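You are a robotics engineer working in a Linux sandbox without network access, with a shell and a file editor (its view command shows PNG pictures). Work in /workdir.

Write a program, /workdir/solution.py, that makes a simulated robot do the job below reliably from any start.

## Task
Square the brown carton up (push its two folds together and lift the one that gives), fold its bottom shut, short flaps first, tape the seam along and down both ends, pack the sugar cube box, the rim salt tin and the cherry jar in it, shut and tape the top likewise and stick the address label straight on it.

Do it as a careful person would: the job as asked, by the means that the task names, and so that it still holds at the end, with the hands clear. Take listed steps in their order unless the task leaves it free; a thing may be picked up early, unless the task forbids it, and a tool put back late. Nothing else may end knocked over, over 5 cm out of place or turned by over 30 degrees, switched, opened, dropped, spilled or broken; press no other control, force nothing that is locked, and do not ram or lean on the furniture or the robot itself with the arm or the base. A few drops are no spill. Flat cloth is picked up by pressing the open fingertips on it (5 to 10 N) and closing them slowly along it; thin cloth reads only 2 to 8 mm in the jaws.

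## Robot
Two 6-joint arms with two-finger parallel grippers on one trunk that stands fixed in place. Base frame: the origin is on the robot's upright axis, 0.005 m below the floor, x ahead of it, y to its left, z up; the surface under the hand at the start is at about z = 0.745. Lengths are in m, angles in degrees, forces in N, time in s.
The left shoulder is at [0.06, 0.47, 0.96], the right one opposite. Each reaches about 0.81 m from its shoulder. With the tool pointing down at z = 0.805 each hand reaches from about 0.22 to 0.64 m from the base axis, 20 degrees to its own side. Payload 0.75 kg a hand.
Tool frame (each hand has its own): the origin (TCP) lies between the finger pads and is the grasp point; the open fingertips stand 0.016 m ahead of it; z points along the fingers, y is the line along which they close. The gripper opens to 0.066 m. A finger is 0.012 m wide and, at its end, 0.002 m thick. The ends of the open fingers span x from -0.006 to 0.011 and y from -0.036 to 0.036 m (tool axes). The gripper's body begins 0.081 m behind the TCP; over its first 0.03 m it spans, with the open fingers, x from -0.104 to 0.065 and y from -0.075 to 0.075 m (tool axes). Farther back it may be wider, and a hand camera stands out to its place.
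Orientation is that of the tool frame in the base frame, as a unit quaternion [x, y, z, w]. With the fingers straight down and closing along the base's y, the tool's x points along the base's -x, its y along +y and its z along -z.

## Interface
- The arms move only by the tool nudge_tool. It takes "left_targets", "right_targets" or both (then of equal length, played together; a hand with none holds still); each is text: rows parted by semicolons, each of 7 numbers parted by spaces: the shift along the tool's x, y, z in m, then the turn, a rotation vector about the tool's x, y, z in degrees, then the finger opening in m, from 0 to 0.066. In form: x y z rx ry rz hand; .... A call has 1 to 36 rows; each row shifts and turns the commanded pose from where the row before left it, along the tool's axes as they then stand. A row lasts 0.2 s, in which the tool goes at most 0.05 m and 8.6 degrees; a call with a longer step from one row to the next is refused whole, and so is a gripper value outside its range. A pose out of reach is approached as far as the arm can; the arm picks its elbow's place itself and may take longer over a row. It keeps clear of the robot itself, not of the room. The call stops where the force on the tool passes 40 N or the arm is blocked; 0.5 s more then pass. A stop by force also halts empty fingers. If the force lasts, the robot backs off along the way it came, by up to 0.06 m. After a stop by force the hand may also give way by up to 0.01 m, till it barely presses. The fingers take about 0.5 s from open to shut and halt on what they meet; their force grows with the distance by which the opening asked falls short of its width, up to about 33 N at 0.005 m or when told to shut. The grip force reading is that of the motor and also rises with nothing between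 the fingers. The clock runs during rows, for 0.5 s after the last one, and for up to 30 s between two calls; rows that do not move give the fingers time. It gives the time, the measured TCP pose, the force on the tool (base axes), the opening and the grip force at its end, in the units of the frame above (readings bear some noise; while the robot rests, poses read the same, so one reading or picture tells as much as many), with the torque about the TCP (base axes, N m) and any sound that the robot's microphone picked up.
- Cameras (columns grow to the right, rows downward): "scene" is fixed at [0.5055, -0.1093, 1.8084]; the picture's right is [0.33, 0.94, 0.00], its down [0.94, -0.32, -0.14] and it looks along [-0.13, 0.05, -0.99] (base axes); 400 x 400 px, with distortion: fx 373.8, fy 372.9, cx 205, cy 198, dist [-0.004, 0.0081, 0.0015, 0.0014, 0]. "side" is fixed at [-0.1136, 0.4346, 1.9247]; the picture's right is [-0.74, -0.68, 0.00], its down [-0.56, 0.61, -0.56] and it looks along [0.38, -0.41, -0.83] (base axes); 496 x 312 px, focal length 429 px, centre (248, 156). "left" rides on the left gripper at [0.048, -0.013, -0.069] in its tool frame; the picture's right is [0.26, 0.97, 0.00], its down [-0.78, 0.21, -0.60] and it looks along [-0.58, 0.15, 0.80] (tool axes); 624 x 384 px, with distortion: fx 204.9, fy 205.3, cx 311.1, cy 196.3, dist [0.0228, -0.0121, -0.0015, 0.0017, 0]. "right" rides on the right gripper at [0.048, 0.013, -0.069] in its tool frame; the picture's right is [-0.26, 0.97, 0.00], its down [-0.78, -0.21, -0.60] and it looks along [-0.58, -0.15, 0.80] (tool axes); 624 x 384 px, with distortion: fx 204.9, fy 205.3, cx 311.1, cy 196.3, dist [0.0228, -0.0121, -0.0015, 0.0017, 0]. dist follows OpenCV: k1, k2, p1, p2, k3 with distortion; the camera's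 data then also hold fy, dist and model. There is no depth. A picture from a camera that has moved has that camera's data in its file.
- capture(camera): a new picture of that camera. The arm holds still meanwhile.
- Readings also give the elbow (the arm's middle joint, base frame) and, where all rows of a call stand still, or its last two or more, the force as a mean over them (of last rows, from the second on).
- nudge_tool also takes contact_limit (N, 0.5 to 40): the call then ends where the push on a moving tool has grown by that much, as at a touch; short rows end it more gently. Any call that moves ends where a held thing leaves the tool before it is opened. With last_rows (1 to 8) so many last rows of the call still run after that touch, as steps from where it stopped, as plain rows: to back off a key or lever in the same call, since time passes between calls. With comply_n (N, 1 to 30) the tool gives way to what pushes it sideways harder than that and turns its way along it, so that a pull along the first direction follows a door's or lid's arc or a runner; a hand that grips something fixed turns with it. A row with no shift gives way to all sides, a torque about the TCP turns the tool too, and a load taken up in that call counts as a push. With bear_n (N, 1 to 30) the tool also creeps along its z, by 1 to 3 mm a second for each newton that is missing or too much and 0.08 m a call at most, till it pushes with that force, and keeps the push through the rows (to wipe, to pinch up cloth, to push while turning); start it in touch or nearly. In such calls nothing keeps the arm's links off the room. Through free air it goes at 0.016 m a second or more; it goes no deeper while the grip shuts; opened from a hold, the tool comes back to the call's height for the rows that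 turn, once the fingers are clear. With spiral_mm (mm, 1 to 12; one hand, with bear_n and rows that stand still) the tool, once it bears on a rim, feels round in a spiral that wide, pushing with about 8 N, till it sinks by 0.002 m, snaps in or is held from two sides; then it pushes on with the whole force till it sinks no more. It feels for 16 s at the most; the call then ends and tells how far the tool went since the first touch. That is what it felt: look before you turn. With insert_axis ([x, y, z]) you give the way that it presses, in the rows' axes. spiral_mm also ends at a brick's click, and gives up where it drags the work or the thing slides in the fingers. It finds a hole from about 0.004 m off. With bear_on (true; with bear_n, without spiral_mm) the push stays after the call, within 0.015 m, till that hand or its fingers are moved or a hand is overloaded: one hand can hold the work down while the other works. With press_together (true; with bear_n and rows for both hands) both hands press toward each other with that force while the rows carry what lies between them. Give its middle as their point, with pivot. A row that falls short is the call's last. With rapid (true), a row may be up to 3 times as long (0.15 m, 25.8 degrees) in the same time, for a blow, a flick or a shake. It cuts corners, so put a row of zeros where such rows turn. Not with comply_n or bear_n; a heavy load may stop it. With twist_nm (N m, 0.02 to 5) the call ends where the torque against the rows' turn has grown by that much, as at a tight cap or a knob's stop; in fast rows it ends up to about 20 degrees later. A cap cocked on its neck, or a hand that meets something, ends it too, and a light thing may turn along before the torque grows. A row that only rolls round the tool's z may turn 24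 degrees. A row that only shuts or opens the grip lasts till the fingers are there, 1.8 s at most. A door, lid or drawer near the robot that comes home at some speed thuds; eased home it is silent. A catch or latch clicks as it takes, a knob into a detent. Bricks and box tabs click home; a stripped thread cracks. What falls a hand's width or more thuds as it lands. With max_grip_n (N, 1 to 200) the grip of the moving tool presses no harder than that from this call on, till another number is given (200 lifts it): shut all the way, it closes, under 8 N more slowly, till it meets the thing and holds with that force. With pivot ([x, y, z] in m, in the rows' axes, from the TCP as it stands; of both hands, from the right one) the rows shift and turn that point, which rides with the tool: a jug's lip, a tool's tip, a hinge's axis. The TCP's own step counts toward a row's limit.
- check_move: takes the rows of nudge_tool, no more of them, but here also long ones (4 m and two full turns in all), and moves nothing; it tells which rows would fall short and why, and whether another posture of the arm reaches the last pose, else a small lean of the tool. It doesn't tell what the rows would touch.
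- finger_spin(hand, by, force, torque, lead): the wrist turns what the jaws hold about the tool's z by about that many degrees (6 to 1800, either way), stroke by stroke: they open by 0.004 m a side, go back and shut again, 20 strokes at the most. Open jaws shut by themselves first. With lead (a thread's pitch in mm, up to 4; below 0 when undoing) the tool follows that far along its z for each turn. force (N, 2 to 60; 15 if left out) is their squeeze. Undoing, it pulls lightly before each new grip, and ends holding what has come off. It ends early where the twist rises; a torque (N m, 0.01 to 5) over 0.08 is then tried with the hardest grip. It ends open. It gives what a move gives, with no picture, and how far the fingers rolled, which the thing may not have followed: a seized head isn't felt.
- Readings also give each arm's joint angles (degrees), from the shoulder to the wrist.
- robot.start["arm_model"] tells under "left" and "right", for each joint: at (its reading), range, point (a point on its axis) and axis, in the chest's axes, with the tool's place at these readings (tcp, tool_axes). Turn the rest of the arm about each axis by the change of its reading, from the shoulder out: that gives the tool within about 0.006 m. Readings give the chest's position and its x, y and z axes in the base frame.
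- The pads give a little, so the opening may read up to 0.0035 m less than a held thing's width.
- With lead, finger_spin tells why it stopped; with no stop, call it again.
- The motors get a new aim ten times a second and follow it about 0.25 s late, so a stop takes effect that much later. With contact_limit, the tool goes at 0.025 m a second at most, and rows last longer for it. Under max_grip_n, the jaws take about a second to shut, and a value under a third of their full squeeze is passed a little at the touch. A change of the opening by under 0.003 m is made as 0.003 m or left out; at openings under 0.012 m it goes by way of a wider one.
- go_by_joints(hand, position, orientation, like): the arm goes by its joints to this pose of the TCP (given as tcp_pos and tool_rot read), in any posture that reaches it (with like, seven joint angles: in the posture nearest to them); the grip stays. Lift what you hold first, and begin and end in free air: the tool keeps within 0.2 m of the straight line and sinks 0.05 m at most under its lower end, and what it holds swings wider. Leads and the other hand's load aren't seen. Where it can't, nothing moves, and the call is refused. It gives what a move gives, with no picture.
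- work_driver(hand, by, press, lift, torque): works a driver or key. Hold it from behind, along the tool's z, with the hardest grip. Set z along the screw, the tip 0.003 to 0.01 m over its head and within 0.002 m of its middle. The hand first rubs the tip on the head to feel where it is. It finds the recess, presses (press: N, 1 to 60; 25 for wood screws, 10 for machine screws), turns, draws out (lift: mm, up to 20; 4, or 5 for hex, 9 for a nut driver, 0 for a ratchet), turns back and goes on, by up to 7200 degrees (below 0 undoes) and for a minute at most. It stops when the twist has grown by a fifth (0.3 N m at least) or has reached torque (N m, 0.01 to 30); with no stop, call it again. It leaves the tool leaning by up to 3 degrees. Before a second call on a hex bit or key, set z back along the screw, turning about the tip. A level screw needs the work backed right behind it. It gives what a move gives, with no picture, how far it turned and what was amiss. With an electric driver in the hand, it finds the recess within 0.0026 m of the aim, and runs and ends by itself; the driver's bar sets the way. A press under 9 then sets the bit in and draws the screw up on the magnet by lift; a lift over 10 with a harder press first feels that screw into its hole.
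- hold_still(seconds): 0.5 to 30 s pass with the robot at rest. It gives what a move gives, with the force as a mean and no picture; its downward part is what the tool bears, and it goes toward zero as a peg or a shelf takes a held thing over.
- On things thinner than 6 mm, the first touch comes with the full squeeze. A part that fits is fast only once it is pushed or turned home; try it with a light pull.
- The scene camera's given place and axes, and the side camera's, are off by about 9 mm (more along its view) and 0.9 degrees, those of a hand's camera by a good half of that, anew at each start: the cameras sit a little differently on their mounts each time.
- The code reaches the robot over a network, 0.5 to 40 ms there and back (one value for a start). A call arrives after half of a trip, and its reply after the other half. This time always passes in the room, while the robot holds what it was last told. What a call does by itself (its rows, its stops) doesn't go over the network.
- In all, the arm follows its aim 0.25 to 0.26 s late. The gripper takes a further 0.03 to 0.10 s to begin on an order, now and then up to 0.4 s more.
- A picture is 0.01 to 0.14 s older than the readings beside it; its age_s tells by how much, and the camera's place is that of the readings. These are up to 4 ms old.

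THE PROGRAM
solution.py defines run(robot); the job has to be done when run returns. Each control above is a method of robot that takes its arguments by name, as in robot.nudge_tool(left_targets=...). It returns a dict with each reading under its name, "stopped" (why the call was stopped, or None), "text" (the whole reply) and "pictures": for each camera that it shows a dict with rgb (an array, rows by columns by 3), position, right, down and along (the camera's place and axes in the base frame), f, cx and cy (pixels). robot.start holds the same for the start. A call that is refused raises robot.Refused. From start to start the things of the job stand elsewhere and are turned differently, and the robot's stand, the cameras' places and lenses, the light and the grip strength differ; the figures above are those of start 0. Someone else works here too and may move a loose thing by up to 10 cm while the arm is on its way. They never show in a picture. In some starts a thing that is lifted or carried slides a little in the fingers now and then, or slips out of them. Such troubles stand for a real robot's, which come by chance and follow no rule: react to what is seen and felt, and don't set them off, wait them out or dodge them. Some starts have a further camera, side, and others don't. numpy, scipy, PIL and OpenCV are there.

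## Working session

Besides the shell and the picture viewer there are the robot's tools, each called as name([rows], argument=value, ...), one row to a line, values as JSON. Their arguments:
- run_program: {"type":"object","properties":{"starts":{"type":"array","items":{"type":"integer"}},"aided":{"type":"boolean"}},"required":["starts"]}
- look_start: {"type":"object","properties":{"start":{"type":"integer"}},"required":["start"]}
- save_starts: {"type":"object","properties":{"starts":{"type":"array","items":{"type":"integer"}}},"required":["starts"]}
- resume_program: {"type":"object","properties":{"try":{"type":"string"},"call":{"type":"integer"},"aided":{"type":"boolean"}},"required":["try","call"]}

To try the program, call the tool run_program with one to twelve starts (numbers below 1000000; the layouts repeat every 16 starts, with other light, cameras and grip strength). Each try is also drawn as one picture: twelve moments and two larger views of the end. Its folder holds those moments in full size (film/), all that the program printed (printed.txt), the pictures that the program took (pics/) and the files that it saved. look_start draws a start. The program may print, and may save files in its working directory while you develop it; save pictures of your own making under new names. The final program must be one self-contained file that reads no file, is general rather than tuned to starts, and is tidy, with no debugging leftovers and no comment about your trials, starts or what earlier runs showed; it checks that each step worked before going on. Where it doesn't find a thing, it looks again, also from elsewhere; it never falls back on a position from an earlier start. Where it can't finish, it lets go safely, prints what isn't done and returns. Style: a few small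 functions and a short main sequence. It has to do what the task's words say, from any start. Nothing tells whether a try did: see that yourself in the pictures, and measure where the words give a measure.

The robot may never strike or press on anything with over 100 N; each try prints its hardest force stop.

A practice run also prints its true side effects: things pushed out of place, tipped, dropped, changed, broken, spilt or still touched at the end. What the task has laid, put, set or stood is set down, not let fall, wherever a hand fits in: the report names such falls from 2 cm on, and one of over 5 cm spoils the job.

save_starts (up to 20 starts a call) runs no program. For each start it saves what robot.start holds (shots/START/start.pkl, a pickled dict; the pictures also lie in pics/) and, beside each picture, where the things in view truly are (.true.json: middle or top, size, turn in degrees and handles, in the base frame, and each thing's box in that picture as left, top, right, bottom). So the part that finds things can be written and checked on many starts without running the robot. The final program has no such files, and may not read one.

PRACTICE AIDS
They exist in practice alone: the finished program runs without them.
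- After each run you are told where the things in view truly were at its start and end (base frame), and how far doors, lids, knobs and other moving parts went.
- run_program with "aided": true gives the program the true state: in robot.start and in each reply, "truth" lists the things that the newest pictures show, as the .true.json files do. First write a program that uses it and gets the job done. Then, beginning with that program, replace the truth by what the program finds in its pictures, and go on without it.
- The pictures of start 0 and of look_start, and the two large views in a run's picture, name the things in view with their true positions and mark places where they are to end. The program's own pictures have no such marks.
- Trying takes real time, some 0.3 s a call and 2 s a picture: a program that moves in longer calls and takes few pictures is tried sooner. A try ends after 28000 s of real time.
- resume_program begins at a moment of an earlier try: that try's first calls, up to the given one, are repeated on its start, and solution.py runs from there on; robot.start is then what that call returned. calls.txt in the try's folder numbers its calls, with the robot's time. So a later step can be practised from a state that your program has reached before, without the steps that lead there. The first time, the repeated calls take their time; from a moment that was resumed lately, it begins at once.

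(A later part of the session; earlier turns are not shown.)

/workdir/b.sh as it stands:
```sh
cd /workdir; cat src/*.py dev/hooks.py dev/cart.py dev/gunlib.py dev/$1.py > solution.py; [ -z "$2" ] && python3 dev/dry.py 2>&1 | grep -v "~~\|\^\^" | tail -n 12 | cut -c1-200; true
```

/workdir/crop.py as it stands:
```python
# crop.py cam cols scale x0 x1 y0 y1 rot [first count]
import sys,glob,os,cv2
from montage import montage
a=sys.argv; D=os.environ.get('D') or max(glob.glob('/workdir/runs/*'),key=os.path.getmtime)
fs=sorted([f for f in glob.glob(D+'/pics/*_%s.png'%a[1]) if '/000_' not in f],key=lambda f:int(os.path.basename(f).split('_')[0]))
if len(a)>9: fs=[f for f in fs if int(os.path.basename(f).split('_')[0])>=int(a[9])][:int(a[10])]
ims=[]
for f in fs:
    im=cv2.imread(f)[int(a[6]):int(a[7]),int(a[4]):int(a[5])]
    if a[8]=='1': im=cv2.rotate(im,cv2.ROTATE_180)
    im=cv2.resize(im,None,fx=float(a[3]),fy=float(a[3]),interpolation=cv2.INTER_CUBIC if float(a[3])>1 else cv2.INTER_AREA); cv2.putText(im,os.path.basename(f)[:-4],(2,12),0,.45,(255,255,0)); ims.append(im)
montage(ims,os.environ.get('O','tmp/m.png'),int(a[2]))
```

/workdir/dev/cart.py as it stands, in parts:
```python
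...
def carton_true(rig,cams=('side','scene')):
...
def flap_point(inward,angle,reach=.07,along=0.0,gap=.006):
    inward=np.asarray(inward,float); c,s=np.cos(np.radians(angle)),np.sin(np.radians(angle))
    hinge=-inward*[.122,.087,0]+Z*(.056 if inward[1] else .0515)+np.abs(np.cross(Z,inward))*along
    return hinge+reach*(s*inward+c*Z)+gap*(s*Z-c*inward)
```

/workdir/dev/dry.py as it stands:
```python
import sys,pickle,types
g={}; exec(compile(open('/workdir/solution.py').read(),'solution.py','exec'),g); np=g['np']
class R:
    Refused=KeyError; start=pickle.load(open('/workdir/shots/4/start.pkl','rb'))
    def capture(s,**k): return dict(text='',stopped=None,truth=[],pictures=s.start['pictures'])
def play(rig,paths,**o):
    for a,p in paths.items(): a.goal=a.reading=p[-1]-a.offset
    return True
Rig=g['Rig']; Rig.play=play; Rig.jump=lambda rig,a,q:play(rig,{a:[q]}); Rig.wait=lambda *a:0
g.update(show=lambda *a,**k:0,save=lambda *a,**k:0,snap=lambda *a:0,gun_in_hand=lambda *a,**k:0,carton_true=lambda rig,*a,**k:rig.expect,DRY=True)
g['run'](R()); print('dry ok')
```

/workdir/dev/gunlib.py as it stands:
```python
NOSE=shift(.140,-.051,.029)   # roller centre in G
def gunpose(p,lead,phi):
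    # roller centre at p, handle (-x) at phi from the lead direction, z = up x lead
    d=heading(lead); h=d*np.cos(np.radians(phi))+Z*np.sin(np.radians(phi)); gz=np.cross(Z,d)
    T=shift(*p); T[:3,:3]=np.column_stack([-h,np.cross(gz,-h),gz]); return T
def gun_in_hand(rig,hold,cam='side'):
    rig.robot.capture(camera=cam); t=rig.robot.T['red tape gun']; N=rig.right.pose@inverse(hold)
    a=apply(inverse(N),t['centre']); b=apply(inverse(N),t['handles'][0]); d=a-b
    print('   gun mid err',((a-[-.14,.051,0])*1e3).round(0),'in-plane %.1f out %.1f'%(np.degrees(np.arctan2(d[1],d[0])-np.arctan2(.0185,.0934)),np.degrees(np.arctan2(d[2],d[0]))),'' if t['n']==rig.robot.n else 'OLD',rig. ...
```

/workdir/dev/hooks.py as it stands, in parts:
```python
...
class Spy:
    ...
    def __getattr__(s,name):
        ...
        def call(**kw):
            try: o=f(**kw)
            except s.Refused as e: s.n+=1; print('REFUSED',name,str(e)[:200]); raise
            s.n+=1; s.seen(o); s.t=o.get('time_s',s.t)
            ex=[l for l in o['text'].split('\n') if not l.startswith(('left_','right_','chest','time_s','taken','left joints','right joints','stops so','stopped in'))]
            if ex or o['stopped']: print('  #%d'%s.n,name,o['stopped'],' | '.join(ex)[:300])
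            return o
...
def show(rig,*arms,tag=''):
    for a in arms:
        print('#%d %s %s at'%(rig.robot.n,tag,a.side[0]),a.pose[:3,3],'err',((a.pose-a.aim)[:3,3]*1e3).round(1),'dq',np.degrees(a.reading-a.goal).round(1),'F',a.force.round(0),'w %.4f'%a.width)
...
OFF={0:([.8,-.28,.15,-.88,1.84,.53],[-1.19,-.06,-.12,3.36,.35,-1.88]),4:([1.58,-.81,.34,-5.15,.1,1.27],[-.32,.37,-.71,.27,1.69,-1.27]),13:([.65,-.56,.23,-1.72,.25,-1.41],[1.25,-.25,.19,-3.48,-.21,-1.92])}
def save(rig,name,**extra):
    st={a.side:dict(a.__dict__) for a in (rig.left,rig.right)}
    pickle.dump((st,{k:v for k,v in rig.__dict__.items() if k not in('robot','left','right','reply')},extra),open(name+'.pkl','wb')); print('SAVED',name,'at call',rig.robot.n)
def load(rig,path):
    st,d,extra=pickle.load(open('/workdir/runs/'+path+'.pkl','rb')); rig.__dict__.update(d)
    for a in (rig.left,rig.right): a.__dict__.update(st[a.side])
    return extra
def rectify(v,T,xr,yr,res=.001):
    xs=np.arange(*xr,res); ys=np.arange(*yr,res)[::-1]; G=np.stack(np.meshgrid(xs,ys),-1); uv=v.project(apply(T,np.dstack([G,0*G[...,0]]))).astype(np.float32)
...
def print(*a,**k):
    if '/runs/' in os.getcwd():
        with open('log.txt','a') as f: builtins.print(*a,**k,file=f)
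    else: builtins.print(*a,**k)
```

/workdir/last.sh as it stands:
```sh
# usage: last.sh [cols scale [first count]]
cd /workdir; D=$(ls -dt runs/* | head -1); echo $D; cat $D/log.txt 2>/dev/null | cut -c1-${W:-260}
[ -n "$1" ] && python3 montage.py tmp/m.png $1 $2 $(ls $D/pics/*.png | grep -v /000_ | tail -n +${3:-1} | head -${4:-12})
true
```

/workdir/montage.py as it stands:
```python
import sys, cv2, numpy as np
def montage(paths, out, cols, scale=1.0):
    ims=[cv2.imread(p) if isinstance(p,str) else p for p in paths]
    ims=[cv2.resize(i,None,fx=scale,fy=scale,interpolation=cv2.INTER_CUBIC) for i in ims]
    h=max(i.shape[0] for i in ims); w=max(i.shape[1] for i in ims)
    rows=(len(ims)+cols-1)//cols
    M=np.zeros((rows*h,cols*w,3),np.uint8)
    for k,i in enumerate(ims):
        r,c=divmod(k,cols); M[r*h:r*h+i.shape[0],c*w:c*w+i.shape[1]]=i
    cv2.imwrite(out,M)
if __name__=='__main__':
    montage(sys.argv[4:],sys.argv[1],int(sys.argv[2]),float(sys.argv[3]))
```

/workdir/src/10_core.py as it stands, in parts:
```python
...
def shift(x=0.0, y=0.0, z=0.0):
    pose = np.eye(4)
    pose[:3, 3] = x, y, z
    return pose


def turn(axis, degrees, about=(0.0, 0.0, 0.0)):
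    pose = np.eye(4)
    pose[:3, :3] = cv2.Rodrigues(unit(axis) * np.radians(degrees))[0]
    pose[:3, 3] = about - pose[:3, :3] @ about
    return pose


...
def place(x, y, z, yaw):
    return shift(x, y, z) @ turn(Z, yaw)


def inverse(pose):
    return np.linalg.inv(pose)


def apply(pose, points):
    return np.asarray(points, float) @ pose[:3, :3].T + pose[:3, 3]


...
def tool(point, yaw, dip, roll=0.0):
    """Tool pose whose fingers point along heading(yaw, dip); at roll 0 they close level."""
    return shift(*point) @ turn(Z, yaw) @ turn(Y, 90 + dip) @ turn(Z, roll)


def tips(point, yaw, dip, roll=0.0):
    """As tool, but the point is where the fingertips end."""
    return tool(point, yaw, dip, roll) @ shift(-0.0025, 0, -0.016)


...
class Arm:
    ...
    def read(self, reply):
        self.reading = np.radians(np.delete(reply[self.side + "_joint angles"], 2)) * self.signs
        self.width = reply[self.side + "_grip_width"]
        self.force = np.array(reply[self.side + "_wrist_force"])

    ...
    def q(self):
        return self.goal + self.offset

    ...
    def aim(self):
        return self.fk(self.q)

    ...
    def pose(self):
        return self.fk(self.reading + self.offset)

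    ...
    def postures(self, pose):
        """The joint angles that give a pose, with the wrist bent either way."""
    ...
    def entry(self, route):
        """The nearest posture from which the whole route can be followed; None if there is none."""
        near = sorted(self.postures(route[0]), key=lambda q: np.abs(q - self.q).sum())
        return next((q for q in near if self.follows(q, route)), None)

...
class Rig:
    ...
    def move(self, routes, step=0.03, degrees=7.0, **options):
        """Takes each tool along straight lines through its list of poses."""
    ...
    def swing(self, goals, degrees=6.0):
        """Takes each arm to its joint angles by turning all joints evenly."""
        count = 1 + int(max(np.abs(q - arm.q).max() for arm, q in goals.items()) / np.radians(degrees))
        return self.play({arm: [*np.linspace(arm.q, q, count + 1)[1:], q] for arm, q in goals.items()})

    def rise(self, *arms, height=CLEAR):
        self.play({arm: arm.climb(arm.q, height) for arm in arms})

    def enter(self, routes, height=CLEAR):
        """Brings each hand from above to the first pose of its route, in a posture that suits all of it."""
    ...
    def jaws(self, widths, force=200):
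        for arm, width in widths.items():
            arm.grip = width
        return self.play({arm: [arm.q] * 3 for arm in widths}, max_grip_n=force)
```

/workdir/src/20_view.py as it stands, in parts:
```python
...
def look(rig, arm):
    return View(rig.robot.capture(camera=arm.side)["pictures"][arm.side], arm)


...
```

```bash
cd /workdir && W=130 ./last.sh | sed 's/dq.*F \[/F[/' ; python3 crop.py side 5 1 130 370 40 260 0
```

```text
runs/034_start4
#8  l at [0.3  0.1  1.15] err [0.2 0.3 0.4] F[ 1.  1. -2.] w 0.0659
#8  r at [ 0.337 -0.262  1.087] err [-1.6  1.4  3. ] F[-8. -6. -9.] w 0.0396
   K [ 0.374 -0.187  0.884] yaw -25.4 tilt 0.1 th 87.5 res 0.7 BB=0 FB=0 LB=70 RB=69 FT=0 LT=0 RT=0
SAVED short at call 10
#15  l at [ 0.411 -0.091  1.008] err [-1.2 -3.8 -7.1] F[-10.  12.   2.] w 0.0000
#15  r at [ 0.33  -0.282  1.017] err [ 1.6  0.4 -2.9] F[-10.  -5.  -3.] w 0.0496
   K [ 0.374 -0.187  0.884] yaw -25.5 tilt 0.0 th 87.5 res 0.7 BB=0 FB=0 LB=70 RB=69 BT=0 FT=0 LT=0
#18  l at [ 0.411 -0.097  1.007] err [ 3.6 -0.2 -9.5] F[-10.  17.   1.] w 0.0000
#18  r at [ 0.334 -0.274  1.017] err [ 1.4 -0.7 -3.1] F[-10.  -7.  -2.] w 0.0496
   K [ 0.379 -0.186  0.884] yaw -25.4 tilt 0.0 th 89.1 res 0.7 BB=4 FB=4 LB=70 RB=69 BT=0 FT=0 LT=0
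#21  l at [ 0.42  -0.099  1.009] err [16.6  7.  -6.8] F[-8. 23.  2.] w 0.0000
#21  r at [ 0.34  -0.268  1.015] err [ 2.7 -4.4 -4.8] F[-14. -14.  -3.] w 0.0496
   K [ 0.388 -0.186  0.884] yaw -26.0 tilt 0.0 th 89.9 res 0.7 BB=6 FB=6 LB=70 RB=69 BT=1 FT=0 LT=0
#24  l at [ 0.432 -0.099  1.011] err [32.2 16.2 -3.9] F[-4. 28.  2.] w 0.0000
#24  r at [ 0.346 -0.263  1.012] err [ 4.6 -7.9 -6. ] F[-18. -23.  -2.] w 0.0496
   K [ 0.399 -0.184  0.884] yaw -26.6 tilt 0.0 th 89.9 res 0.7 BB=6 FB=6 LB=70 RB=69 BT=1 FT=0 LT=0
#27  l at [ 0.452 -0.096  1.012] err [58.1 32.5  2.6] F[ 0. 36.  3.] w 0.0000
#27  r at [ 0.351 -0.252  1.006] err [ 4.  -9.7 -5.9] F[-18. -26.  -2.] w 0.0496
   K [ 0.416 -0.179  0.884] yaw -28.9 tilt 0.0 th 89.9 res 0.8 BB=6 FB=6 LB=70 RB=69 BT=1 FT=0 LT=0
  #30 nudge_tool stopped in row 4 (left hand): the arm was blocked; the commanded pose is now the measured one 
#32  l at [ 0.475 -0.092  1.015] err [2.1 1.6 0.3] F[-9. 12. -6.] w 0.0000
#32  r at [ 0.357 -0.241  0.997] err [-0.6 -0.2 -0.2] F[-5. -1. -2.] w 0.0496
   K [ 0.433 -0.17   0.884] yaw -35.3 tilt 0.0 th 89.7 res 0.7 BB=4 FB=4 LB=70 RB=69 BT=1 FT=-1 LT=0
  #35 nudge_tool stopped in row 14 (left hand): the force on the tool passed its limit at 40 N (the readings are from after the st
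#37  l at [ 0.489 -0.088  1.015] err [1.6 1.5 0.1] F[-10.  14.  -7.] w 0.0000
#37  r at [ 0.36  -0.23   0.978] err [-0.3  0.1 -0.1] F[-3. -0. -1.] w 0.0496
   K [ 0.445 -0.162  0.884] yaw -37.6 tilt 0.2 th 89.6 res 0.8 BB=5 FB=3 LB=70 RB=69 BT=1 FT=-1 LT=0
  #40 nudge_tool stopped in row 15 (left hand): the force on the tool passed its limit at 40 N (the readings are from after the st
#42  l at [ 0.496 -0.087  1.015] err [0.7 0.6 0.7] F[ 8. -8.  2.] w 0.0000
#42  r at [ 0.36  -0.225  0.954] err [0. 0. 0.] F[-0.  2. -0.] w 0.0496
   K [ 0.452 -0.162  0.884] yaw -37.6 tilt 0.2 th 89.4 res 0.7 BB=5 FB=1 LB=70 RB=69 BT=1 FT=-1 LT=0
SAVED shut at call 44
```

```bash
cd /workdir && cat > dev/e18.py <<'E'
def run(robot):
    rig=Rig(Spy(robot)); L,R=rig.left,rig.right
    K=rig.expect=load(rig,'034_start4/short')['K']
    def where(*arms):
        show(rig,*arms); return carton_true(rig)
    R.grip=.066; L.grip=.066
    rig.enter({L:[tool([.36,.0,1.17],-90,-20)],R:[tool([.36,-.2,1.1],0,90)]},1.1); ims=[]
    for yaw,P in ((0,turn(X,-90)),(90,turn(Z,90)@turn(X,-90))):
        rig.move({R:[tool([.36,-.2,1.1],yaw,90)]})
        if 'DRY' not in globals(): ims.append(rectify(look(rig,L),R.pose@P,(-.13,.1),(-.03,.2),.0004))
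    if ims: cv2.imwrite('hand.png',np.hstack(ims))
    w=lambda z:K@shift(.016,-.062,.0515-.012+z)@turn(X,-8)@tips([0,0,0],0,70,90)
    p=lambda a,x=-.085:K@shift(x,.087,.056)@turn(X,a)@tips([0,0,.06],0,0)
    L.grip=.05
    rig.enter({L:[p(0,-.16),p(0),p(70)]}); rig.enter({R:[w(.11),w(0)]},1.1)
    for z in (.03,.015,0,-.008): rig.move({R:[w(z)]},step=.008); where(R)
    save(rig,'wedge',K=K)
    rig.move({L:[p(0)]},step=.01); rig.jaws({L:0}); where(L)
    for a in (20,45,70): rig.move({L:[p(a-10),p(a)]},step=.008,degrees=4); where(L)
    rig.move({R:[w(.12)]},step=.01); where(R); save(rig,'one',K=K)
E
sh b.sh e18
```

```text
dry ok
```

resume_program(try="034_start4", call=137, aided=true)

```text
start 4: the program ran to its end; ended at 229 s after 43 calls; force stops 0; side effects: gift carton back bottom is still touched; gift carton left bottom is still touched; picture: runs/035_start4/film.png
truly, at the start (base frame, m): brown carton middle [0.401, -0.137, 0.744], turned -88.0 degrees; sugar cube box middle [0.337, 0.19, 0.759], turned 132.0 degrees; brown carton inside top [0.352, -0.139, 0.831], turned -88.0 degrees; rim salt tin middle [0.296, 0.061, 0.759], turned 123.0 degrees; cherry jar middle [0.429, 0.044, 0.772], turned 159.0 degrees; address label middle [0.541, 0.134, 0.817], turned -113.0 degrees; brown carton left bottom flap middle [0.305, -0.105, 0.751], turned to 0.0 degrees (shut 90.0, open 0.0); brown carton front bottom flap middle [0.302, -0.14, 0.744], turned to 0.0 degrees (shut 90.0, open 0.0); brown carton left wall middle [0.4, -0.102, 0.751], turned to 2.0 degrees (shut 90.0, open 0.0); brown carton back bottom flap middle [0.307, -0.31, 0.754], turned to 0.0 degrees (shut 90.0, open 0.0); brown carton back wall middle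 [0.406, -0.307, 0.754], turned to 178.0 degrees (shut 90.0, open 0.0); brown carton left top flap middle [0.495, -0.099, 0.751], turned to 0.0 degrees (shut 90.0, open 0.0); label feeder middle [0.565, 0.123, 0.78], turned -113.0 degrees; brown carton front top flap middle [0.5, -0.134, 0.744], turned to 0.0 degrees (shut 90.0, open 0.0); brown carton back top flap middle [0.505, -0.304, 0.754], turned to 0.0 degrees (shut 90.0, open 0.0)
truly, at the end (base frame, m): brown carton middle [0.327, -0.267, 0.884], turned -25.0 degrees; sugar cube box middle [0.337, 0.19, 0.759], turned 132.0 degrees; brown carton inside top [0.364, -0.188, 0.933], turned -25.0 degrees; rim salt tin middle [0.296, 0.061, 0.759], turned 123.0 degrees; cherry jar middle [0.436, 0.049, 0.772], turned 161.0 degrees; address label middle [0.541, 0.134, 0.817], turned -113.0 degrees; brown carton left bottom flap middle [0.294, -0.157, 0.937], turned to 87.5 degrees (shut 90.0, open 0.0); brown carton front bottom flap middle [0.326, -0.268, 0.983], turned to -1.5 degrees (shut 90.0, open 0.0); brown carton left wall middle [0.256, -0.137, 0.884], turned to 88.0 degrees (shut 90.0, open 0.0); brown carton back bottom flap middle [0.389, -0.148, 0.957], turned to 66.1 degrees (shut 90.0, open 0.0); brown carton back wall middle [0.406, -0.112, 0.884], turned to 92.0 degrees (shut 90.0, open 0.0); brown carton right bottom flap middle [0.438, -0.222, 0.936], turned to 89.2 degrees (shut 90.0, open 0.0); brown carton left top flap middle [0.256, -0.137, 0.789], turned to -0.0 degrees (shut 90.0, open 0.0); brown carton back top flap middle [0.406, -0.113, 0.785], turned to 0.9 degrees (shut 90.0, open 0.0); brown carton right wall middle [0.477, -0.241, 0.884], turned to 88.0 degrees (shut 90.0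, open 0.0); brown carton front top flap middle [0.328, -0.264, 0.785], turned to 3.2 degrees (shut 90.0, open 0.0)
truly, parts that move: brown carton left bottom flap turns from 90 (shut) to 0 (open) degrees: 0 at the start, 0 to 94.4 on the way, 87.5 at the end; brown carton front bottom flap turns from 90 (shut) to 0 (open) degrees: 0 at the start, -3.1 to 0.4 on the way, -1.5 at the end; brown carton left wall turns from 90 (shut) to 0 (open) degrees: 2 at the start, 2 to 88 on the way, 88 at the end; brown carton back bottom flap turns from 90 (shut) to 0 (open) degrees: 0 at the start, -0.4 to 66.2 on the way, 66.1 at the end; brown carton back wall turns from 90 (shut) to 0 (open) degrees: 178 at the start, 92 to 178 on the way, 92 at the end; brown carton left top flap turns from 90 (shut) to 0 (open) degrees: 0 at the start, 0 to 0 on the way, -0 at the end; brown carton front top flap turns from 90 (shut) to 0 (open) degrees: 0 at the start, 0 to 3.2 on the way, 3.2 at the end; brown carton back top flap turns from 90 (shut) to 0 (open) degrees: 0 at the start, 0 to 0.9 on the way, 0.9 at the end
```

```bash
cd /workdir && W=130 ./last.sh | sed 's/dq.*F \[/F[/' ; O=tmp/m2.png python3 crop.py side 5 1 130 370 40 260 0; python3 montage.py tmp/m.png 1 1 $(ls -dt runs/* | head -1)/hand.png tmp/m2.png
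```

```text
runs/035_start4
REFUSED go_by_joints it found no way there; nothing moved
#16  r at [ 0.356 -0.247  0.968] err [ 0.   0.4 -1. ] F[1. 2. 8.] w 0.0655
   K [ 0.373 -0.187  0.884] yaw -25.2 tilt 0.0 th 87.5 res 0.6 BB=0 FB=0 LB=70 RB=71 FT=0 LT=0 RT=0
#19  r at [ 0.357 -0.247  0.954] err [0.7 0.3 0.6] F[2. 2. 9.] w 0.0651
   K [ 0.371 -0.186  0.884] yaw -25.2 tilt 0.0 th 87.7 res 0.6 BB=0 FB=-1 LB=78 RB=81 FT=0 LT=0 RT=0
#22  r at [ 0.358 -0.247  0.943] err [1.3 0.4 4.6] F[ 4.  4. 18.] w 0.0651
   K [ 0.369 -0.185  0.884] yaw -25.3 tilt 0.0 th 87.8 res 0.7 BB=0 FB=-1 LB=86 RB=90 FT=0 LT=0 RT=0
#25  r at [ 0.357 -0.248  0.931] err [ 0.5 -0.1  0.3] F[3. 3. 9.] w 0.0655
   K [ 0.368 -0.186  0.884] yaw -25.3 tilt 0.0 th 87.9 res 0.7 BB=0 FB=-3 LB=94 RB=100 BT=0 FT=1 RT=0
SAVED wedge at call 27
#29  l at [ 0.32  -0.069  0.997] err [-0.3 -4.1 -5.9] F[-3. 14.  4.] w 0.0026
   K [ 0.368 -0.186  0.884] yaw -25.3 tilt 0.0 th 87.9 res 0.7 BB=0 FB=-3 LB=94 RB=100 BT=0 FT=1 RT=0
#32  l at [ 0.312 -0.086  0.996] err [ 1.4 -1.4 -3. ] F[-1. 18.  4.] w 0.0030
   K [ 0.368 -0.187  0.885] yaw -25.2 tilt 0.5 th 87.7 res 0.6 BB=15 FB=-1 LB=94 RB=101 BT=0 FT=1 RT=0
#35  l at [ 0.303 -0.105  0.984] err [ 2.  -0.5 -0.3] F[ 0. 17.  6.] w 0.0033
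   K [ 0.367 -0.189  0.884] yaw -25.2 tilt 0.3 th 87.7 res 0.6 BB=39 FB=-1 LB=94 RB=101 FT=2 LT=0 RT=0
#38  l at [ 0.296 -0.12   0.961] err [ 0.9 -1.8  0. ] F[ 1. 10.  6.] w 0.0030
   K [ 0.367 -0.189  0.884] yaw -25.0 tilt 0.0 th 87.8 res 0.7 BB=66 FB=-1 LB=94 RB=101 FT=2 LT=0 RT=0
#41  r at [ 0.356 -0.247  1.06 ] err [-0.5  1.1  1.9] F[ 1. -1. -9.] w 0.0655
   K [ 0.366 -0.189  0.884] yaw -25.2 tilt 0.1 th 88.0 res 0.7 BB=66 FB=-1 LB=87 RB=89 BT=0 FT=3 LT=0
SAVED one at call 43
```

View /workdir/tmp/m.png

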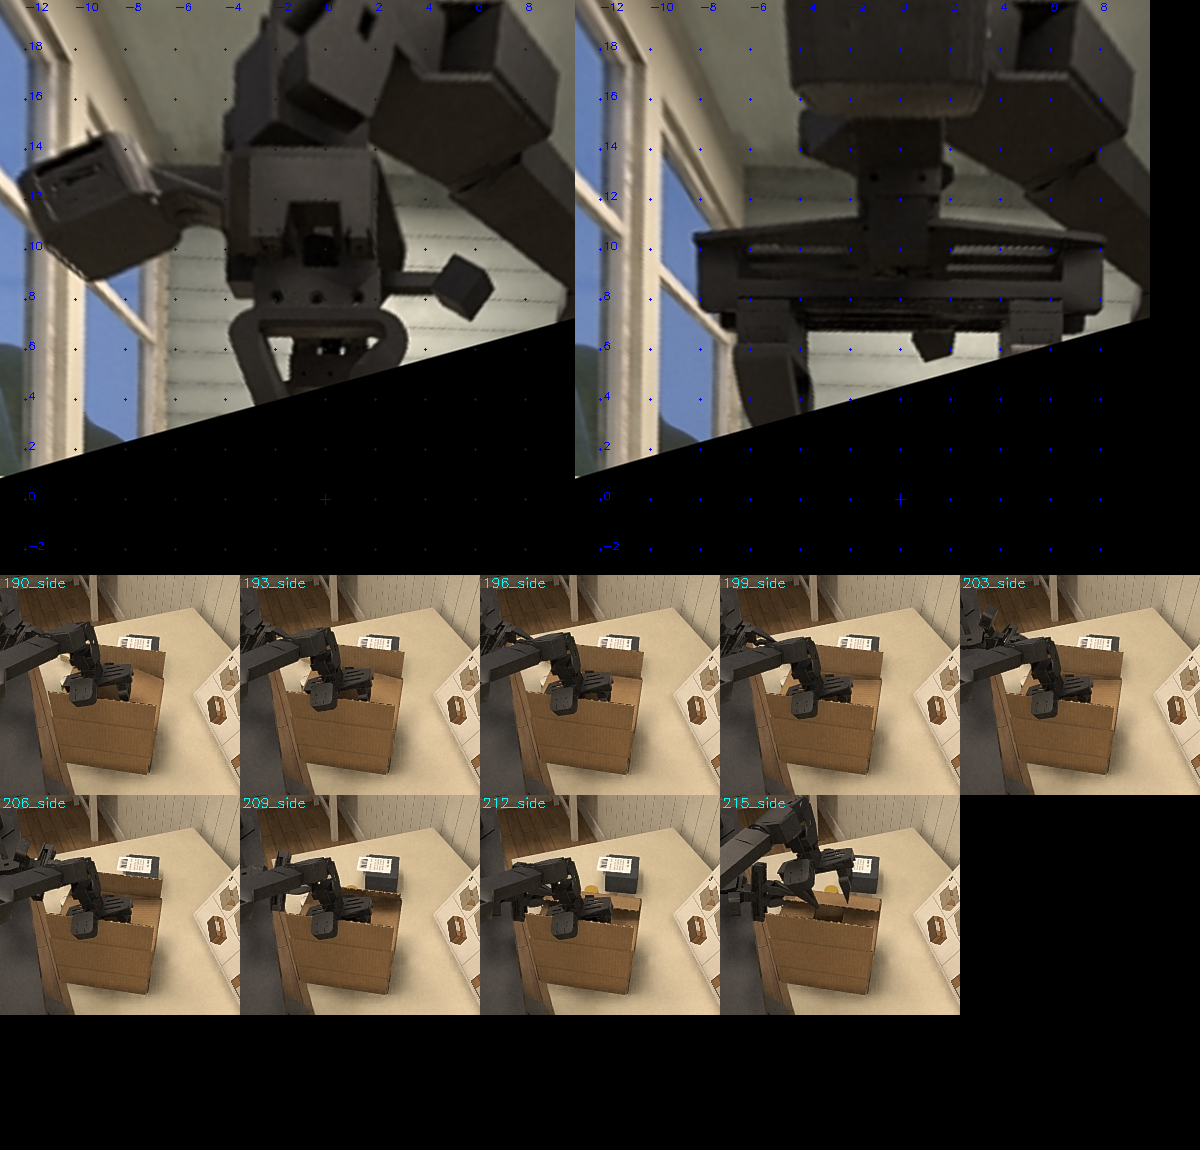

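```bash
cd /workdir && cat > dev/e19.py <<'E'
def run(robot):
    rig=Rig(Spy(robot)); L,R=rig.left,rig.right
    K0=rig.expect=load(rig,'035_start4/one')['K']
    def where(*arms):
        show(rig,*arms); return carton_true(rig)
    K=where(); R.grip=.03
    r=lambda a,**k:K@tips(flap_point(Y,a,.06,.05,**k),90,np.interp(a,[0,90],[45,80]))
    rig.enter({R:[r(0,gap=.03),r(90)]},1.1)
    rig.move({R:[r(a,gap=.002) for a in range(0,91,10)]},step=.01); where(R)
    rig.jaws({L:.02}); rig.move({L:[L.aim@shift(z=-.07)]}); K=where(L); L.grip=.066
    l=lambda a,**k:K@tips(flap_point(-Y,a,.064,-.035,**k),-50,40)@shift(0,-.034,0)
    rig.move({L:[shift(z=.08)@L.aim,l(30,gap=.03)]})
    rig.move({L:[l(a,gap=.003) for a in range(30,91,10)]},step=.01); where(L)
    rig.move({L:[l(90,gap=-.005)]},step=.008); where(L)
    rig.rise(R); K=where(L); save(rig,'shut',K=K)
    G=place(.472,-.561,.742,12); T=G@tips([-.030,-.019,.012],0,53); R.grip=.04
    hold=inverse(G@NOSE)@T
    rig.enter({R:[shift(z=.08)@T,T]}); rig.move({R:[T]}); rig.jaws({R:0}); R.load=(.26,apply(inverse(hold),[-.12,.05,0]))
    rig.move({R:[shift(z=.06)@T]},step=.008); show(rig,R); gun_in_hand(rig,hold)
    rig.move({R:[shift(z=.30)@T]}); save(rig,'gun',K=K,hold=hold)
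    for x,z in ((.137,.01),(.137,.07),(0,.07),(-.137,.07),(-.137,0)):
        print(x,z,[(phi,[int(np.degrees(q[4])) for q in R.postures(K@gunpose([x,0,z],180,phi)@hold)]) for phi in range(-10,171,20)])
E
sh b.sh e19
```

```text
Traceback (most recent call last):
  File "/workdir/dev/dry.py", line 11, in <module>
    g['run'](R()); print('dry ok')
  File "solution.py", line 481, in run
    rig.move({L:[shift(z=.08)@L.aim,l(30,gap=.03)]})
  File "solution.py", line 304, in move
    raise Failed("the %s arm does not reach" % arm.side)
Failed: the left arm does not reach
```

```bash
cd /workdir && sed -i 's/rig.move({L:\[shift(z=.08)@L.aim,l(30,gap=.03)\]})/rig.enter({L:[l(30,gap=.03),l(90)]},1.1)/' dev/e19.py && sh b.sh e19
```

```text
0.137 0.01 [(-10, [93, -93]), (10, [63, -63]), (30, [28, -28]), (50, [4, -4]), (70, [32, -32]), (90, [55, -55]), (110, [74, -74]), (130, [90, -90]), (150, []), (170, [])]
0.137 0.07 [(-10, [83, -83]), (10, [51, -51]), (30, [20, -20]), (50, [15, -15]), (70, [41, -41]), (90, [63, -63]), (110, [81, -81]), (130, [96, -96]), (150, []), (170, [])]
0 0.07 [(-10, [88, -88]), (10, [68, -68]), (30, [48, -48]), (50, [30, -30]), (70, [31, -31]), (90, [49, -49]), (110, [66, -66]), (130, [79, -79]), (150, [88, -88]), (170, [95, -95])]
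-0.137 0.07 [(-10, [93, -93]), (10, [82, -82]), (30, [70, -70]), (50, [55, -55]), (70, [39, -39]), (90, [37, -37]), (110, [51, -51]), (130, [65, -65]), (150, [76, -76]), (170, [86, -86])]
-0.137 0 [(-10, [94, -94]), (10, [82, -82]), (30, [68, -68]), (50, [50, -50]), (70, [28, -28]), (90, [24, -24]), (110, [43, -43]), (130, [61, -61]), (150, [74, -74]), (170, [85, -85])]
dry ok
```

resume_program(try="035_start4", call=180, aided=true)

```text
refused: call: 1 to 179 in that try
```

```bash
cd /workdir && W=130 ./last.sh | sed 's/dq.*F \[/F[/' | head -n -5 ; python3 crop.py side 6 1 130 370 40 260 0
```

```text
runs/035_start4
REFUSED go_by_joints it found no way there; nothing moved
#16  r at [ 0.356 -0.247  0.968] err [ 0.   0.4 -1. ] F[1. 2. 8.] w 0.0655
   K [ 0.373 -0.187  0.884] yaw -25.2 tilt 0.0 th 87.5 res 0.6 BB=0 FB=0 LB=70 RB=71 FT=0 LT=0 RT=0
#19  r at [ 0.357 -0.247  0.954] err [0.7 0.3 0.6] F[2. 2. 9.] w 0.0651
   K [ 0.371 -0.186  0.884] yaw -25.2 tilt 0.0 th 87.7 res 0.6 BB=0 FB=-1 LB=78 RB=81 FT=0 LT=0 RT=0
#22  r at [ 0.358 -0.247  0.943] err [1.3 0.4 4.6] F[ 4.  4. 18.] w 0.0651
   K [ 0.369 -0.185  0.884] yaw -25.3 tilt 0.0 th 87.8 res 0.7 BB=0 FB=-1 LB=86 RB=90 FT=0 LT=0 RT=0
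#25  r at [ 0.357 -0.248  0.931] err [ 0.5 -0.1  0.3] F[3. 3. 9.] w 0.0655
   K [ 0.368 -0.186  0.884] yaw -25.3 tilt 0.0 th 87.9 res 0.7 BB=0 FB=-3 LB=94 RB=100 BT=0 FT=1 RT=0
SAVED wedge at call 27
#29  l at [ 0.32  -0.069  0.997] err [-0.3 -4.1 -5.9] F[-3. 14.  4.] w 0.0026
   K [ 0.368 -0.186  0.884] yaw -25.3 tilt 0.0 th 87.9 res 0.7 BB=0 FB=-3 LB=94 RB=100 BT=0 FT=1 RT=0
#32  l at [ 0.312 -0.086  0.996] err [ 1.4 -1.4 -3. ] F[-1. 18.  4.] w 0.0030
   K [ 0.368 -0.187  0.885] yaw -25.2 tilt 0.5 th 87.7 res 0.6 BB=15 FB=-1 LB=94 RB=101 BT=0 FT=1 RT=0
#35  l at [ 0.303 -0.105  0.984] err [ 2.  -0.5 -0.3] F[ 0. 17.  6.] w 0.0033
   K [ 0.367 -0.189  0.884] yaw -25.2 tilt 0.3 th 87.7 res 0.6 BB=39 FB=-1 LB=94 RB=101 FT=2 LT=0 RT=0
```

```bash
cd /workdir && python3 - <<'E'
p='dev/hooks.py'; s=open(p).read()
s=s.replace("except s.Refused as e: s.n+=1; print","except s.Refused as e: print")
s=s.replace("def save(rig,name,**extra):\n","def save(rig,name,**extra):\n    extra['n']=rig.robot.n\n").replace("def load(rig,path):","def load(rig,path,n=0):").replace("    return extra\n","    rig.robot.n=n or extra.get('n',0)\n    return extra\n")
open(p,'w').write(s)
E
sed -i "s#'035_start4/one')#'035_start4/one',179)#" dev/e19.py; sh b.sh e19 x
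```

```text
(no output)
```

resume_program(try="035_start4", call=179, aided=true)

```text
start 4: the program ran to its end; ended at 270 s after 32 calls; force stops 0; side effects: gift carton back bottom is still touched; gift gun is still touched; picture: runs/036_start4/film.png
truly, at the start (base frame, m): brown carton middle [0.401, -0.137, 0.744], turned -88.0 degrees; sugar cube box middle [0.337, 0.19, 0.759], turned 132.0 degrees; brown carton inside top [0.352, -0.139, 0.831], turned -88.0 degrees; rim salt tin middle [0.296, 0.061, 0.759], turned 123.0 degrees; cherry jar middle [0.429, 0.044, 0.772], turned 159.0 degrees; address label middle [0.541, 0.134, 0.817], turned -113.0 degrees; brown carton left bottom flap middle [0.305, -0.105, 0.751], turned to 0.0 degrees (shut 90.0, open 0.0); brown carton front bottom flap middle [0.302, -0.14, 0.744], turned to 0.0 degrees (shut 90.0, open 0.0); brown carton left wall middle [0.4, -0.102, 0.751], turned to 2.0 degrees (shut 90.0, open 0.0); brown carton back bottom flap middle [0.307, -0.31, 0.754], turned to 0.0 degrees (shut 90.0, open 0.0); brown carton back wall middle [0.406, -0.307, 0.754], turned to 178.0 degrees (shut 90.0, open 0.0); brown carton left top flap middle [0.495, -0.099, 0.751], turned to 0.0 degrees (shut 90.0, open 0.0); label feeder middle [0.565, 0.123, 0.78], turned -113.0 degrees; brown carton front top flap middle [0.5, -0.134, 0.744], turned to 0.0 degrees (shut 90.0, open 0.0); brown carton back top flap middle [0.505, -0.304, 0.754], turned to 0.0 degrees (shut 90.0, open 0.0)
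truly, at the end (base frame, m): brown carton middle [0.387, -0.216, 0.884], turned 10.0 degrees; sugar cube box middle [0.337, 0.19, 0.759], turned 132.0 degrees; rim salt tin middle [0.296, 0.061, 0.759], turned 123.0 degrees; cherry jar middle [0.436, 0.049, 0.772], turned 161.0 degrees; address label middle [0.541, 0.134, 0.817], turned -113.0 degrees; brown carton left bottom flap middle [0.296, -0.143, 0.937], turned to 87.2 degrees (shut 90.0, open 0.0); red tape gun middle [0.474, -0.562, 1.072], turned 12.0 degrees; brown carton back bottom flap middle [0.366, -0.08, 0.962], turned to 57.9 degrees (shut 90.0, open 0.0); brown carton left wall middle [0.253, -0.15, 0.883], turned to 88.9 degrees (shut 90.0, open 0.0); brown carton front bottom flap middle [0.386, -0.211, 0.982], turned to 5.8 degrees (shut 90.0, open 0.0); brown carton back wall middle [0.36, -0.044, 0.883], turned to 91.1 degrees (shut 90.0, open 0.0); brown carton right bottom flap middle [0.451, -0.116, 0.936], turned to 88.5 degrees (shut 90.0, open 0.0); brown carton left top flap middle [0.253, -0.15, 0.788], turned to -0.0 degrees (shut 90.0, open 0.0); brown carton right wall middle [0.494, -0.109, 0.883], turned to 88.9 degrees (shut 90.0, open 0.0); brown carton back top flap middle [0.359, -0.037, 0.785], turned to -9.3 degrees (shut 90.0, open 0.0); brown carton front top flap middle [0.386, -0.212, 0.785], turned to 4.9 degrees (shut 90.0, open 0.0)
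truly, parts that move: brown carton left bottom flap turns from 90 (shut) to 0 (open) degrees: 0 at the start, 0 to 87.7 on the way, 87.2 at the end; brown carton front bottom flap turns from 90 (shut) to 0 (open) degrees: 0 at the start, -1.1 to 18.4 on the way, 5.8 at the end; brown carton left wall turns from 90 (shut) to 0 (open) degrees: 2 at the start, 2 to 88.9 on the way, 88.9 at the end; brown carton back bottom flap turns from 90 (shut) to 0 (open) degrees: 0 at the start, -0.4 to 66.6 on the way, 57.9 at the end; brown carton back wall turns from 90 (shut) to 0 (open) degrees: 178 at the start, 91.1 to 178 on the way, 91.1 at the end; brown carton left top flap turns from 90 (shut) to 0 (open) degrees: 0 at the start, 0 to 0 on the way, -0 at the end; brown carton front top flap turns from 90 (shut) to 0 (open) degrees: 0 at the start, -0.9 to 5.4 on the way, 4.9 at the end; brown carton back top flap turns from 90 (shut) to 0 (open) degrees: 0 at the start, -9.3 to 4.3 on the way, -9.3 at the end
```

```bash
cd /workdir && W=130 ./last.sh | sed 's/dq.*F \[/F[/' | head -n -5 ; python3 crop.py side 6 1 130 370 40 260 0
```

```text
runs/036_start4
   K [ 0.365 -0.191  0.884] yaw -25.2 tilt 0.0 th 88.2 res 0.3 BB=66 FB=1 LB=87 RB=89 BT=0 FT=5 LT=0
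#185  r at [ 0.407 -0.255  0.967] err [  8.4 -18.1   9.2] F[-14. -27.  11.] w 0.0285
   K [ 0.399 -0.159  0.884] yaw -8.4 tilt 0.0 th 88.4 res 0.6 BB=66 FB=17 LB=87 RB=89 BT=4 FT=0 LT=0
#189  l at [ 0.232 -0.09   0.961] err [ 0.3 -2.4 -0.6] F[  0. -15.  -4.] w 0.0211
   K [ 0.361 -0.107  0.884] yaw 16.8 tilt 0.0 th 88.0 res 0.7 BB=53 FB=5 LB=86 RB=88 BT=1 FT=0 LT=0
#195  l at [ 0.297 -0.121  0.99 ] err [ 4.6 -2.8 34.8] F[-4.  4. 23.] w 0.0662
   K [ 0.373 -0.13   0.883] yaw 11.7 tilt 0.1 th 88.3 res 0.7 BB=52 FB=9 LB=86 RB=88 BT=-8 FT=4 LT=0
#198  l at [ 0.299 -0.121  0.984] err [ 5.8 -2.8 36.8] F[-3. -3. 27.] w 0.0662
   K [ 0.373 -0.129  0.883] yaw 10.0 tilt 0.1 th 88.8 res 0.6 BB=57 FB=9 LB=87 RB=88 BT=-8 FT=4 LT=0
#201  l at [ 0.299 -0.121  0.984] err [ 5.7 -3.1 36.9] F[-2. -0. 25.] w 0.0662
   K [ 0.373 -0.129  0.883] yaw 9.8 tilt 0.2 th 88.9 res 0.6 BB=57 FB=5 LB=87 RB=88 BT=-9 FT=4 LT=0
SAVED shut at call 203
#209  r at [ 0.439 -0.589  0.828] err [ 0.1 -1.4 -0.3] F[  0.   1. -13.] w 0.0218
   gun mid err [1. 0. 0.] in-plane -0.4 out -1.1  [-0.34, 0.27, -0.25]
SAVED gun at call 211
```

```bash
cd /workdir && python3 - <<'E'
p='dev/e19.py'; s=open(p).read()
s=s.replace("flap_point(Y,a,.06,.05,**k),90,np.interp(a,[0,90],[45,80]))","flap_point(Y,a,np.interp(a,[40,70],[.07,.06]),np.interp(a,[70,80],[-.08,.03]),**k),90,np.interp(a,[0,60,80,90],[35,60,60,80]))")
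s=s.replace("    rig.move({R:[r(a,gap=.002) for a in range(0,91,10)]},step=.01); where(R)\n","    for aa in ((0,10,20,30),(40,50,60,70),(80,90)): rig.move({R:[r(a,gap=.002) for a in aa]},step=.01); where(R)\n")
s=s[:s.index("    for x,z in")]
open(p,'w').write(s)
E
sh b.sh e19
```

```text
dry ok
```

resume_program(try="035_start4", call=179, aided=true)

```text
start 4: the program ran to its end; ended at 273 s after 38 calls; force stops 0; side effects: gift carton back bottom is still touched; gift carton front bottom is still touched; gift gun is still touched; picture: runs/037_start4/film.png
truly, at the start (base frame, m): brown carton middle [0.401, -0.137, 0.744], turned -88.0 degrees; sugar cube box middle [0.337, 0.19, 0.759], turned 132.0 degrees; brown carton inside top [0.352, -0.139, 0.831], turned -88.0 degrees; rim salt tin middle [0.296, 0.061, 0.759], turned 123.0 degrees; cherry jar middle [0.429, 0.044, 0.772], turned 159.0 degrees; address label middle [0.541, 0.134, 0.817], turned -113.0 degrees; brown carton left bottom flap middle [0.305, -0.105, 0.751], turned to 0.0 degrees (shut 90.0, open 0.0); brown carton front bottom flap middle [0.302, -0.14, 0.744], turned to 0.0 degrees (shut 90.0, open 0.0); brown carton left wall middle [0.4, -0.102, 0.751], turned to 2.0 degrees (shut 90.0, open 0.0); brown carton back bottom flap middle [0.307, -0.31, 0.754], turned to 0.0 degrees (shut 90.0, open 0.0); brown carton back wall middle [0.406, -0.307, 0.754], turned to 178.0 degrees (shut 90.0, open 0.0); brown carton left top flap middle [0.495, -0.099, 0.751], turned to 0.0 degrees (shut 90.0, open 0.0); label feeder middle [0.565, 0.123, 0.78], turned -113.0 degrees; brown carton front top flap middle [0.5, -0.134, 0.744], turned to 0.0 degrees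 (shut 90.0, open 0.0); brown carton back top flap middle [0.505, -0.304, 0.754], turned to 0.0 degrees (shut 90.0, open 0.0)
truly, at the end (base frame, m): brown carton middle [0.341, -0.275, 0.884], turned -22.0 degrees; sugar cube box middle [0.337, 0.19, 0.759], turned 132.0 degrees; brown carton inside top [0.374, -0.195, 0.933], turned -22.0 degrees; rim salt tin middle [0.296, 0.061, 0.759], turned 123.0 degrees; cherry jar middle [0.436, 0.049, 0.772], turned 161.0 degrees; address label middle [0.541, 0.134, 0.817], turned -113.0 degrees; brown carton left bottom flap middle [0.3, -0.163, 0.936], turned to 89.7 degrees (shut 90.0, open 0.0); red tape gun middle [0.474, -0.562, 1.072], turned 12.0 degrees; brown carton back bottom flap middle [0.387, -0.153, 0.941], turned to 88.1 degrees (shut 90.0, open 0.0); brown carton front bottom flap middle [0.357, -0.235, 0.941], turned to 88.4 degrees (shut 90.0, open 0.0); brown carton left wall middle [0.26, -0.148, 0.884], turned to 91.3 degrees (shut 90.0, open 0.0); brown carton back wall middle [0.403, -0.113, 0.884], turned to 88.7 degrees (shut 90.0, open 0.0); brown carton right bottom flap middle [0.445, -0.225, 0.936], turned to 89.7 degrees (shut 90.0, open 0.0); brown carton left top flap middle [0.26, -0.148, 0.789], turned to -0.0 degrees (shut 90.0, open 0.0); brown carton back top flap middle [0.404, -0.113, 0.785], turned to -0.1 degrees (shut 90.0, open 0.0); brown carton right wall middle [0.485, -0.241, 0.884], turned to 91.3 degrees (shut 90.0, open 0.0)
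truly, parts that move: brown carton left bottom flap turns from 90 (shut) to 0 (open) degrees: 0 at the start, 0 to 89.7 on the way, 89.7 at the end; brown carton front bottom flap turns from 90 (shut) to 0 (open) degrees: 0 at the start, 0 to 89 on the way, 88.4 at the end; brown carton left wall turns from 90 (shut) to 0 (open) degrees: 2 at the start, 2 to 92.1 on the way, 91.3 at the end; brown carton back bottom flap turns from 90 (shut) to 0 (open) degrees: 0 at the start, 0 to 88.2 on the way, 88.1 at the end; brown carton back wall turns from 90 (shut) to 0 (open) degrees: 178 at the start, 87.9 to 178 on the way, 88.7 at the end; brown carton left top flap turns from 90 (shut) to 0 (open) degrees: 0 at the start, 0 to 0 on the way, -0 at the end; brown carton front top flap turns from 90 (shut) to 0 (open) degrees: 0 at the start, 0 to 5 on the way, 2.1 at the end; brown carton back top flap turns from 90 (shut) to 0 (open) degrees: 0 at the start, -0.2 to 1.9 on the way, -0.1 at the end
```

```bash
cd /workdir && W=130 ./last.sh | sed 's/dq.*F \[/F[/'  ; python3 crop.py side 6 1 130 370 40 260 0
```

```text
runs/037_start4
   K [ 0.365 -0.191  0.884] yaw -25.2 tilt 0.0 th 88.2 res 0.3 BB=66 FB=1 LB=87 RB=89 BT=0 FT=5 LT=0
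#185  r at [ 0.267 -0.215  1.012] err [ 1.  -1.  -2.7] F[ -8. -12.  -3.] w 0.0296
   K [ 0.369 -0.189  0.884] yaw -24.7 tilt 0.0 th 88.3 res 0.7 BB=66 FB=30 LB=87 RB=89 BT=1 FT=1 LT=0
#188  r at [ 0.279 -0.188  0.981] err [1.8 2.9 3.6] F[ 3.  1. 14.] w 0.0296
   K [ 0.368 -0.189  0.884] yaw -24.6 tilt 0.2 th 88.4 res 0.6 BB=66 FB=69 LB=89 RB=89 BT=1 FT=1 LT=0
#191  r at [ 0.381 -0.225  0.962] err [-0.2  3.9  4.6] F[-10.  -6.   2.] w 0.0289
   K [ 0.375 -0.19   0.884] yaw -24.3 tilt 0.0 th 92.1 res 0.7 BB=67 FB=87 LB=89 RB=89 BT=1 FT=0 LT=0
#195  l at [ 0.23  -0.089  0.954] err [-1.3 -1.6 -7.5] F[  1. -18.  -8.] w 0.0200
   K [ 0.372 -0.193  0.884] yaw -22.7 tilt 0.0 th 92.1 res 0.7 BB=38 FB=88 LB=89 RB=89 BT=0 FT=2 LT=0
#201  l at [ 0.315 -0.159  0.968] err [ 2.1 -0.5 13. ] F[-2.  9.  4.] w 0.0659
   K [ 0.372 -0.194  0.884] yaw -22.4 tilt 0.0 th 91.3 res 0.7 BB=80 FB=89 LB=89 RB=89 FT=2 LT=0 RT=0
#204  l at [ 0.313 -0.16   0.96 ] err [ 0.6 -1.5 12.6] F[ 2. -3. 10.] w 0.0659
   K [ 0.372 -0.194  0.884] yaw -22.4 tilt 0.0 th 91.3 res 0.7 BB=88 FB=89 LB=89 RB=89 FT=2 LT=0 RT=0
#207  l at [ 0.313 -0.16   0.96 ] err [ 0.6 -1.7 12.9] F[ 1. -3.  9.] w 0.0659
   K [ 0.372 -0.194  0.884] yaw -22.4 tilt 0.0 th 91.3 res 0.7 BB=88 FB=88 LB=89 RB=89 BT=0 FT=2 LT=0
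SAVED shut at call 209
#215  r at [ 0.44  -0.589  0.829] err [ 0.4 -1.5  1. ] F[ -1.  -0. -14.] w 0.0218
   gun mid err [ 0. -1. -1.] in-plane -0.8 out -1.1  [-0.38, 0.24, -0.26]
SAVED gun at call 217
```

```bash
cd /workdir && cat > dev/e20.py <<'E'
def run(robot):
    rig=Rig(Spy(robot)); L,R=rig.left,rig.right
    x=load(rig,'037_start4/gun'); K=rig.expect=x['K']; hold=x['hold']
    def where():
        show(rig,R); return carton_true(rig,('side','scene','right','left'))
    g=lambda x,z,phi: K@gunpose([x,0,z],180,phi)@hold
    q=R.entry([g(.18,.12,95),g(.14,.01,95),g(.137,.07,90),g(0,.07,80),g(-.137,.07,50),g(-.137,0,40)])
    rig.swing({R:q},4); rig.move({R:[g(.16,.008,95)]},step=.015); gun_in_hand(rig,hold); save(rig,'ready',K=K,hold=hold)
    for p in ([(.133,.008,95)],[(.133,.04,95)],[(.133,.058,95),(.131,.065,93),(.124,.067,90),(.11,.066,90)],[(.06,.066,88)]):
        rig.move({R:[g(*a) for a in p]},step=.005,degrees=3); where()
    gun_in_hand(rig,hold); save(rig,'half',K=K,hold=hold)
E
sh b.sh e20
```

```text
Traceback (most recent call last):
  File "/workdir/dev/dry.py", line 11, in <module>
    g['run'](R()); print('dry ok')
  File "solution.py", line 479, in run
    rig.swing({R:q},4); rig.move({R:[g(.16,.008,95)]},step=.015); gun_in_hand(rig,hold); save(rig,'ready',K=K,hold=hold)
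  File "solution.py", line 309, in swing
    count = 1 + int(max(np.abs(q - arm.q).max() for arm, q in goals.items()) / np.radians(degrees))
  File "solution.py", line 309, in <genexpr>
    count = 1 + int(max(np.abs(q - arm.q).max() for arm, q in goals.items()) / np.radians(degrees))
TypeError: unsupported operand type(s) for -: 'NoneType' and 'float'
```

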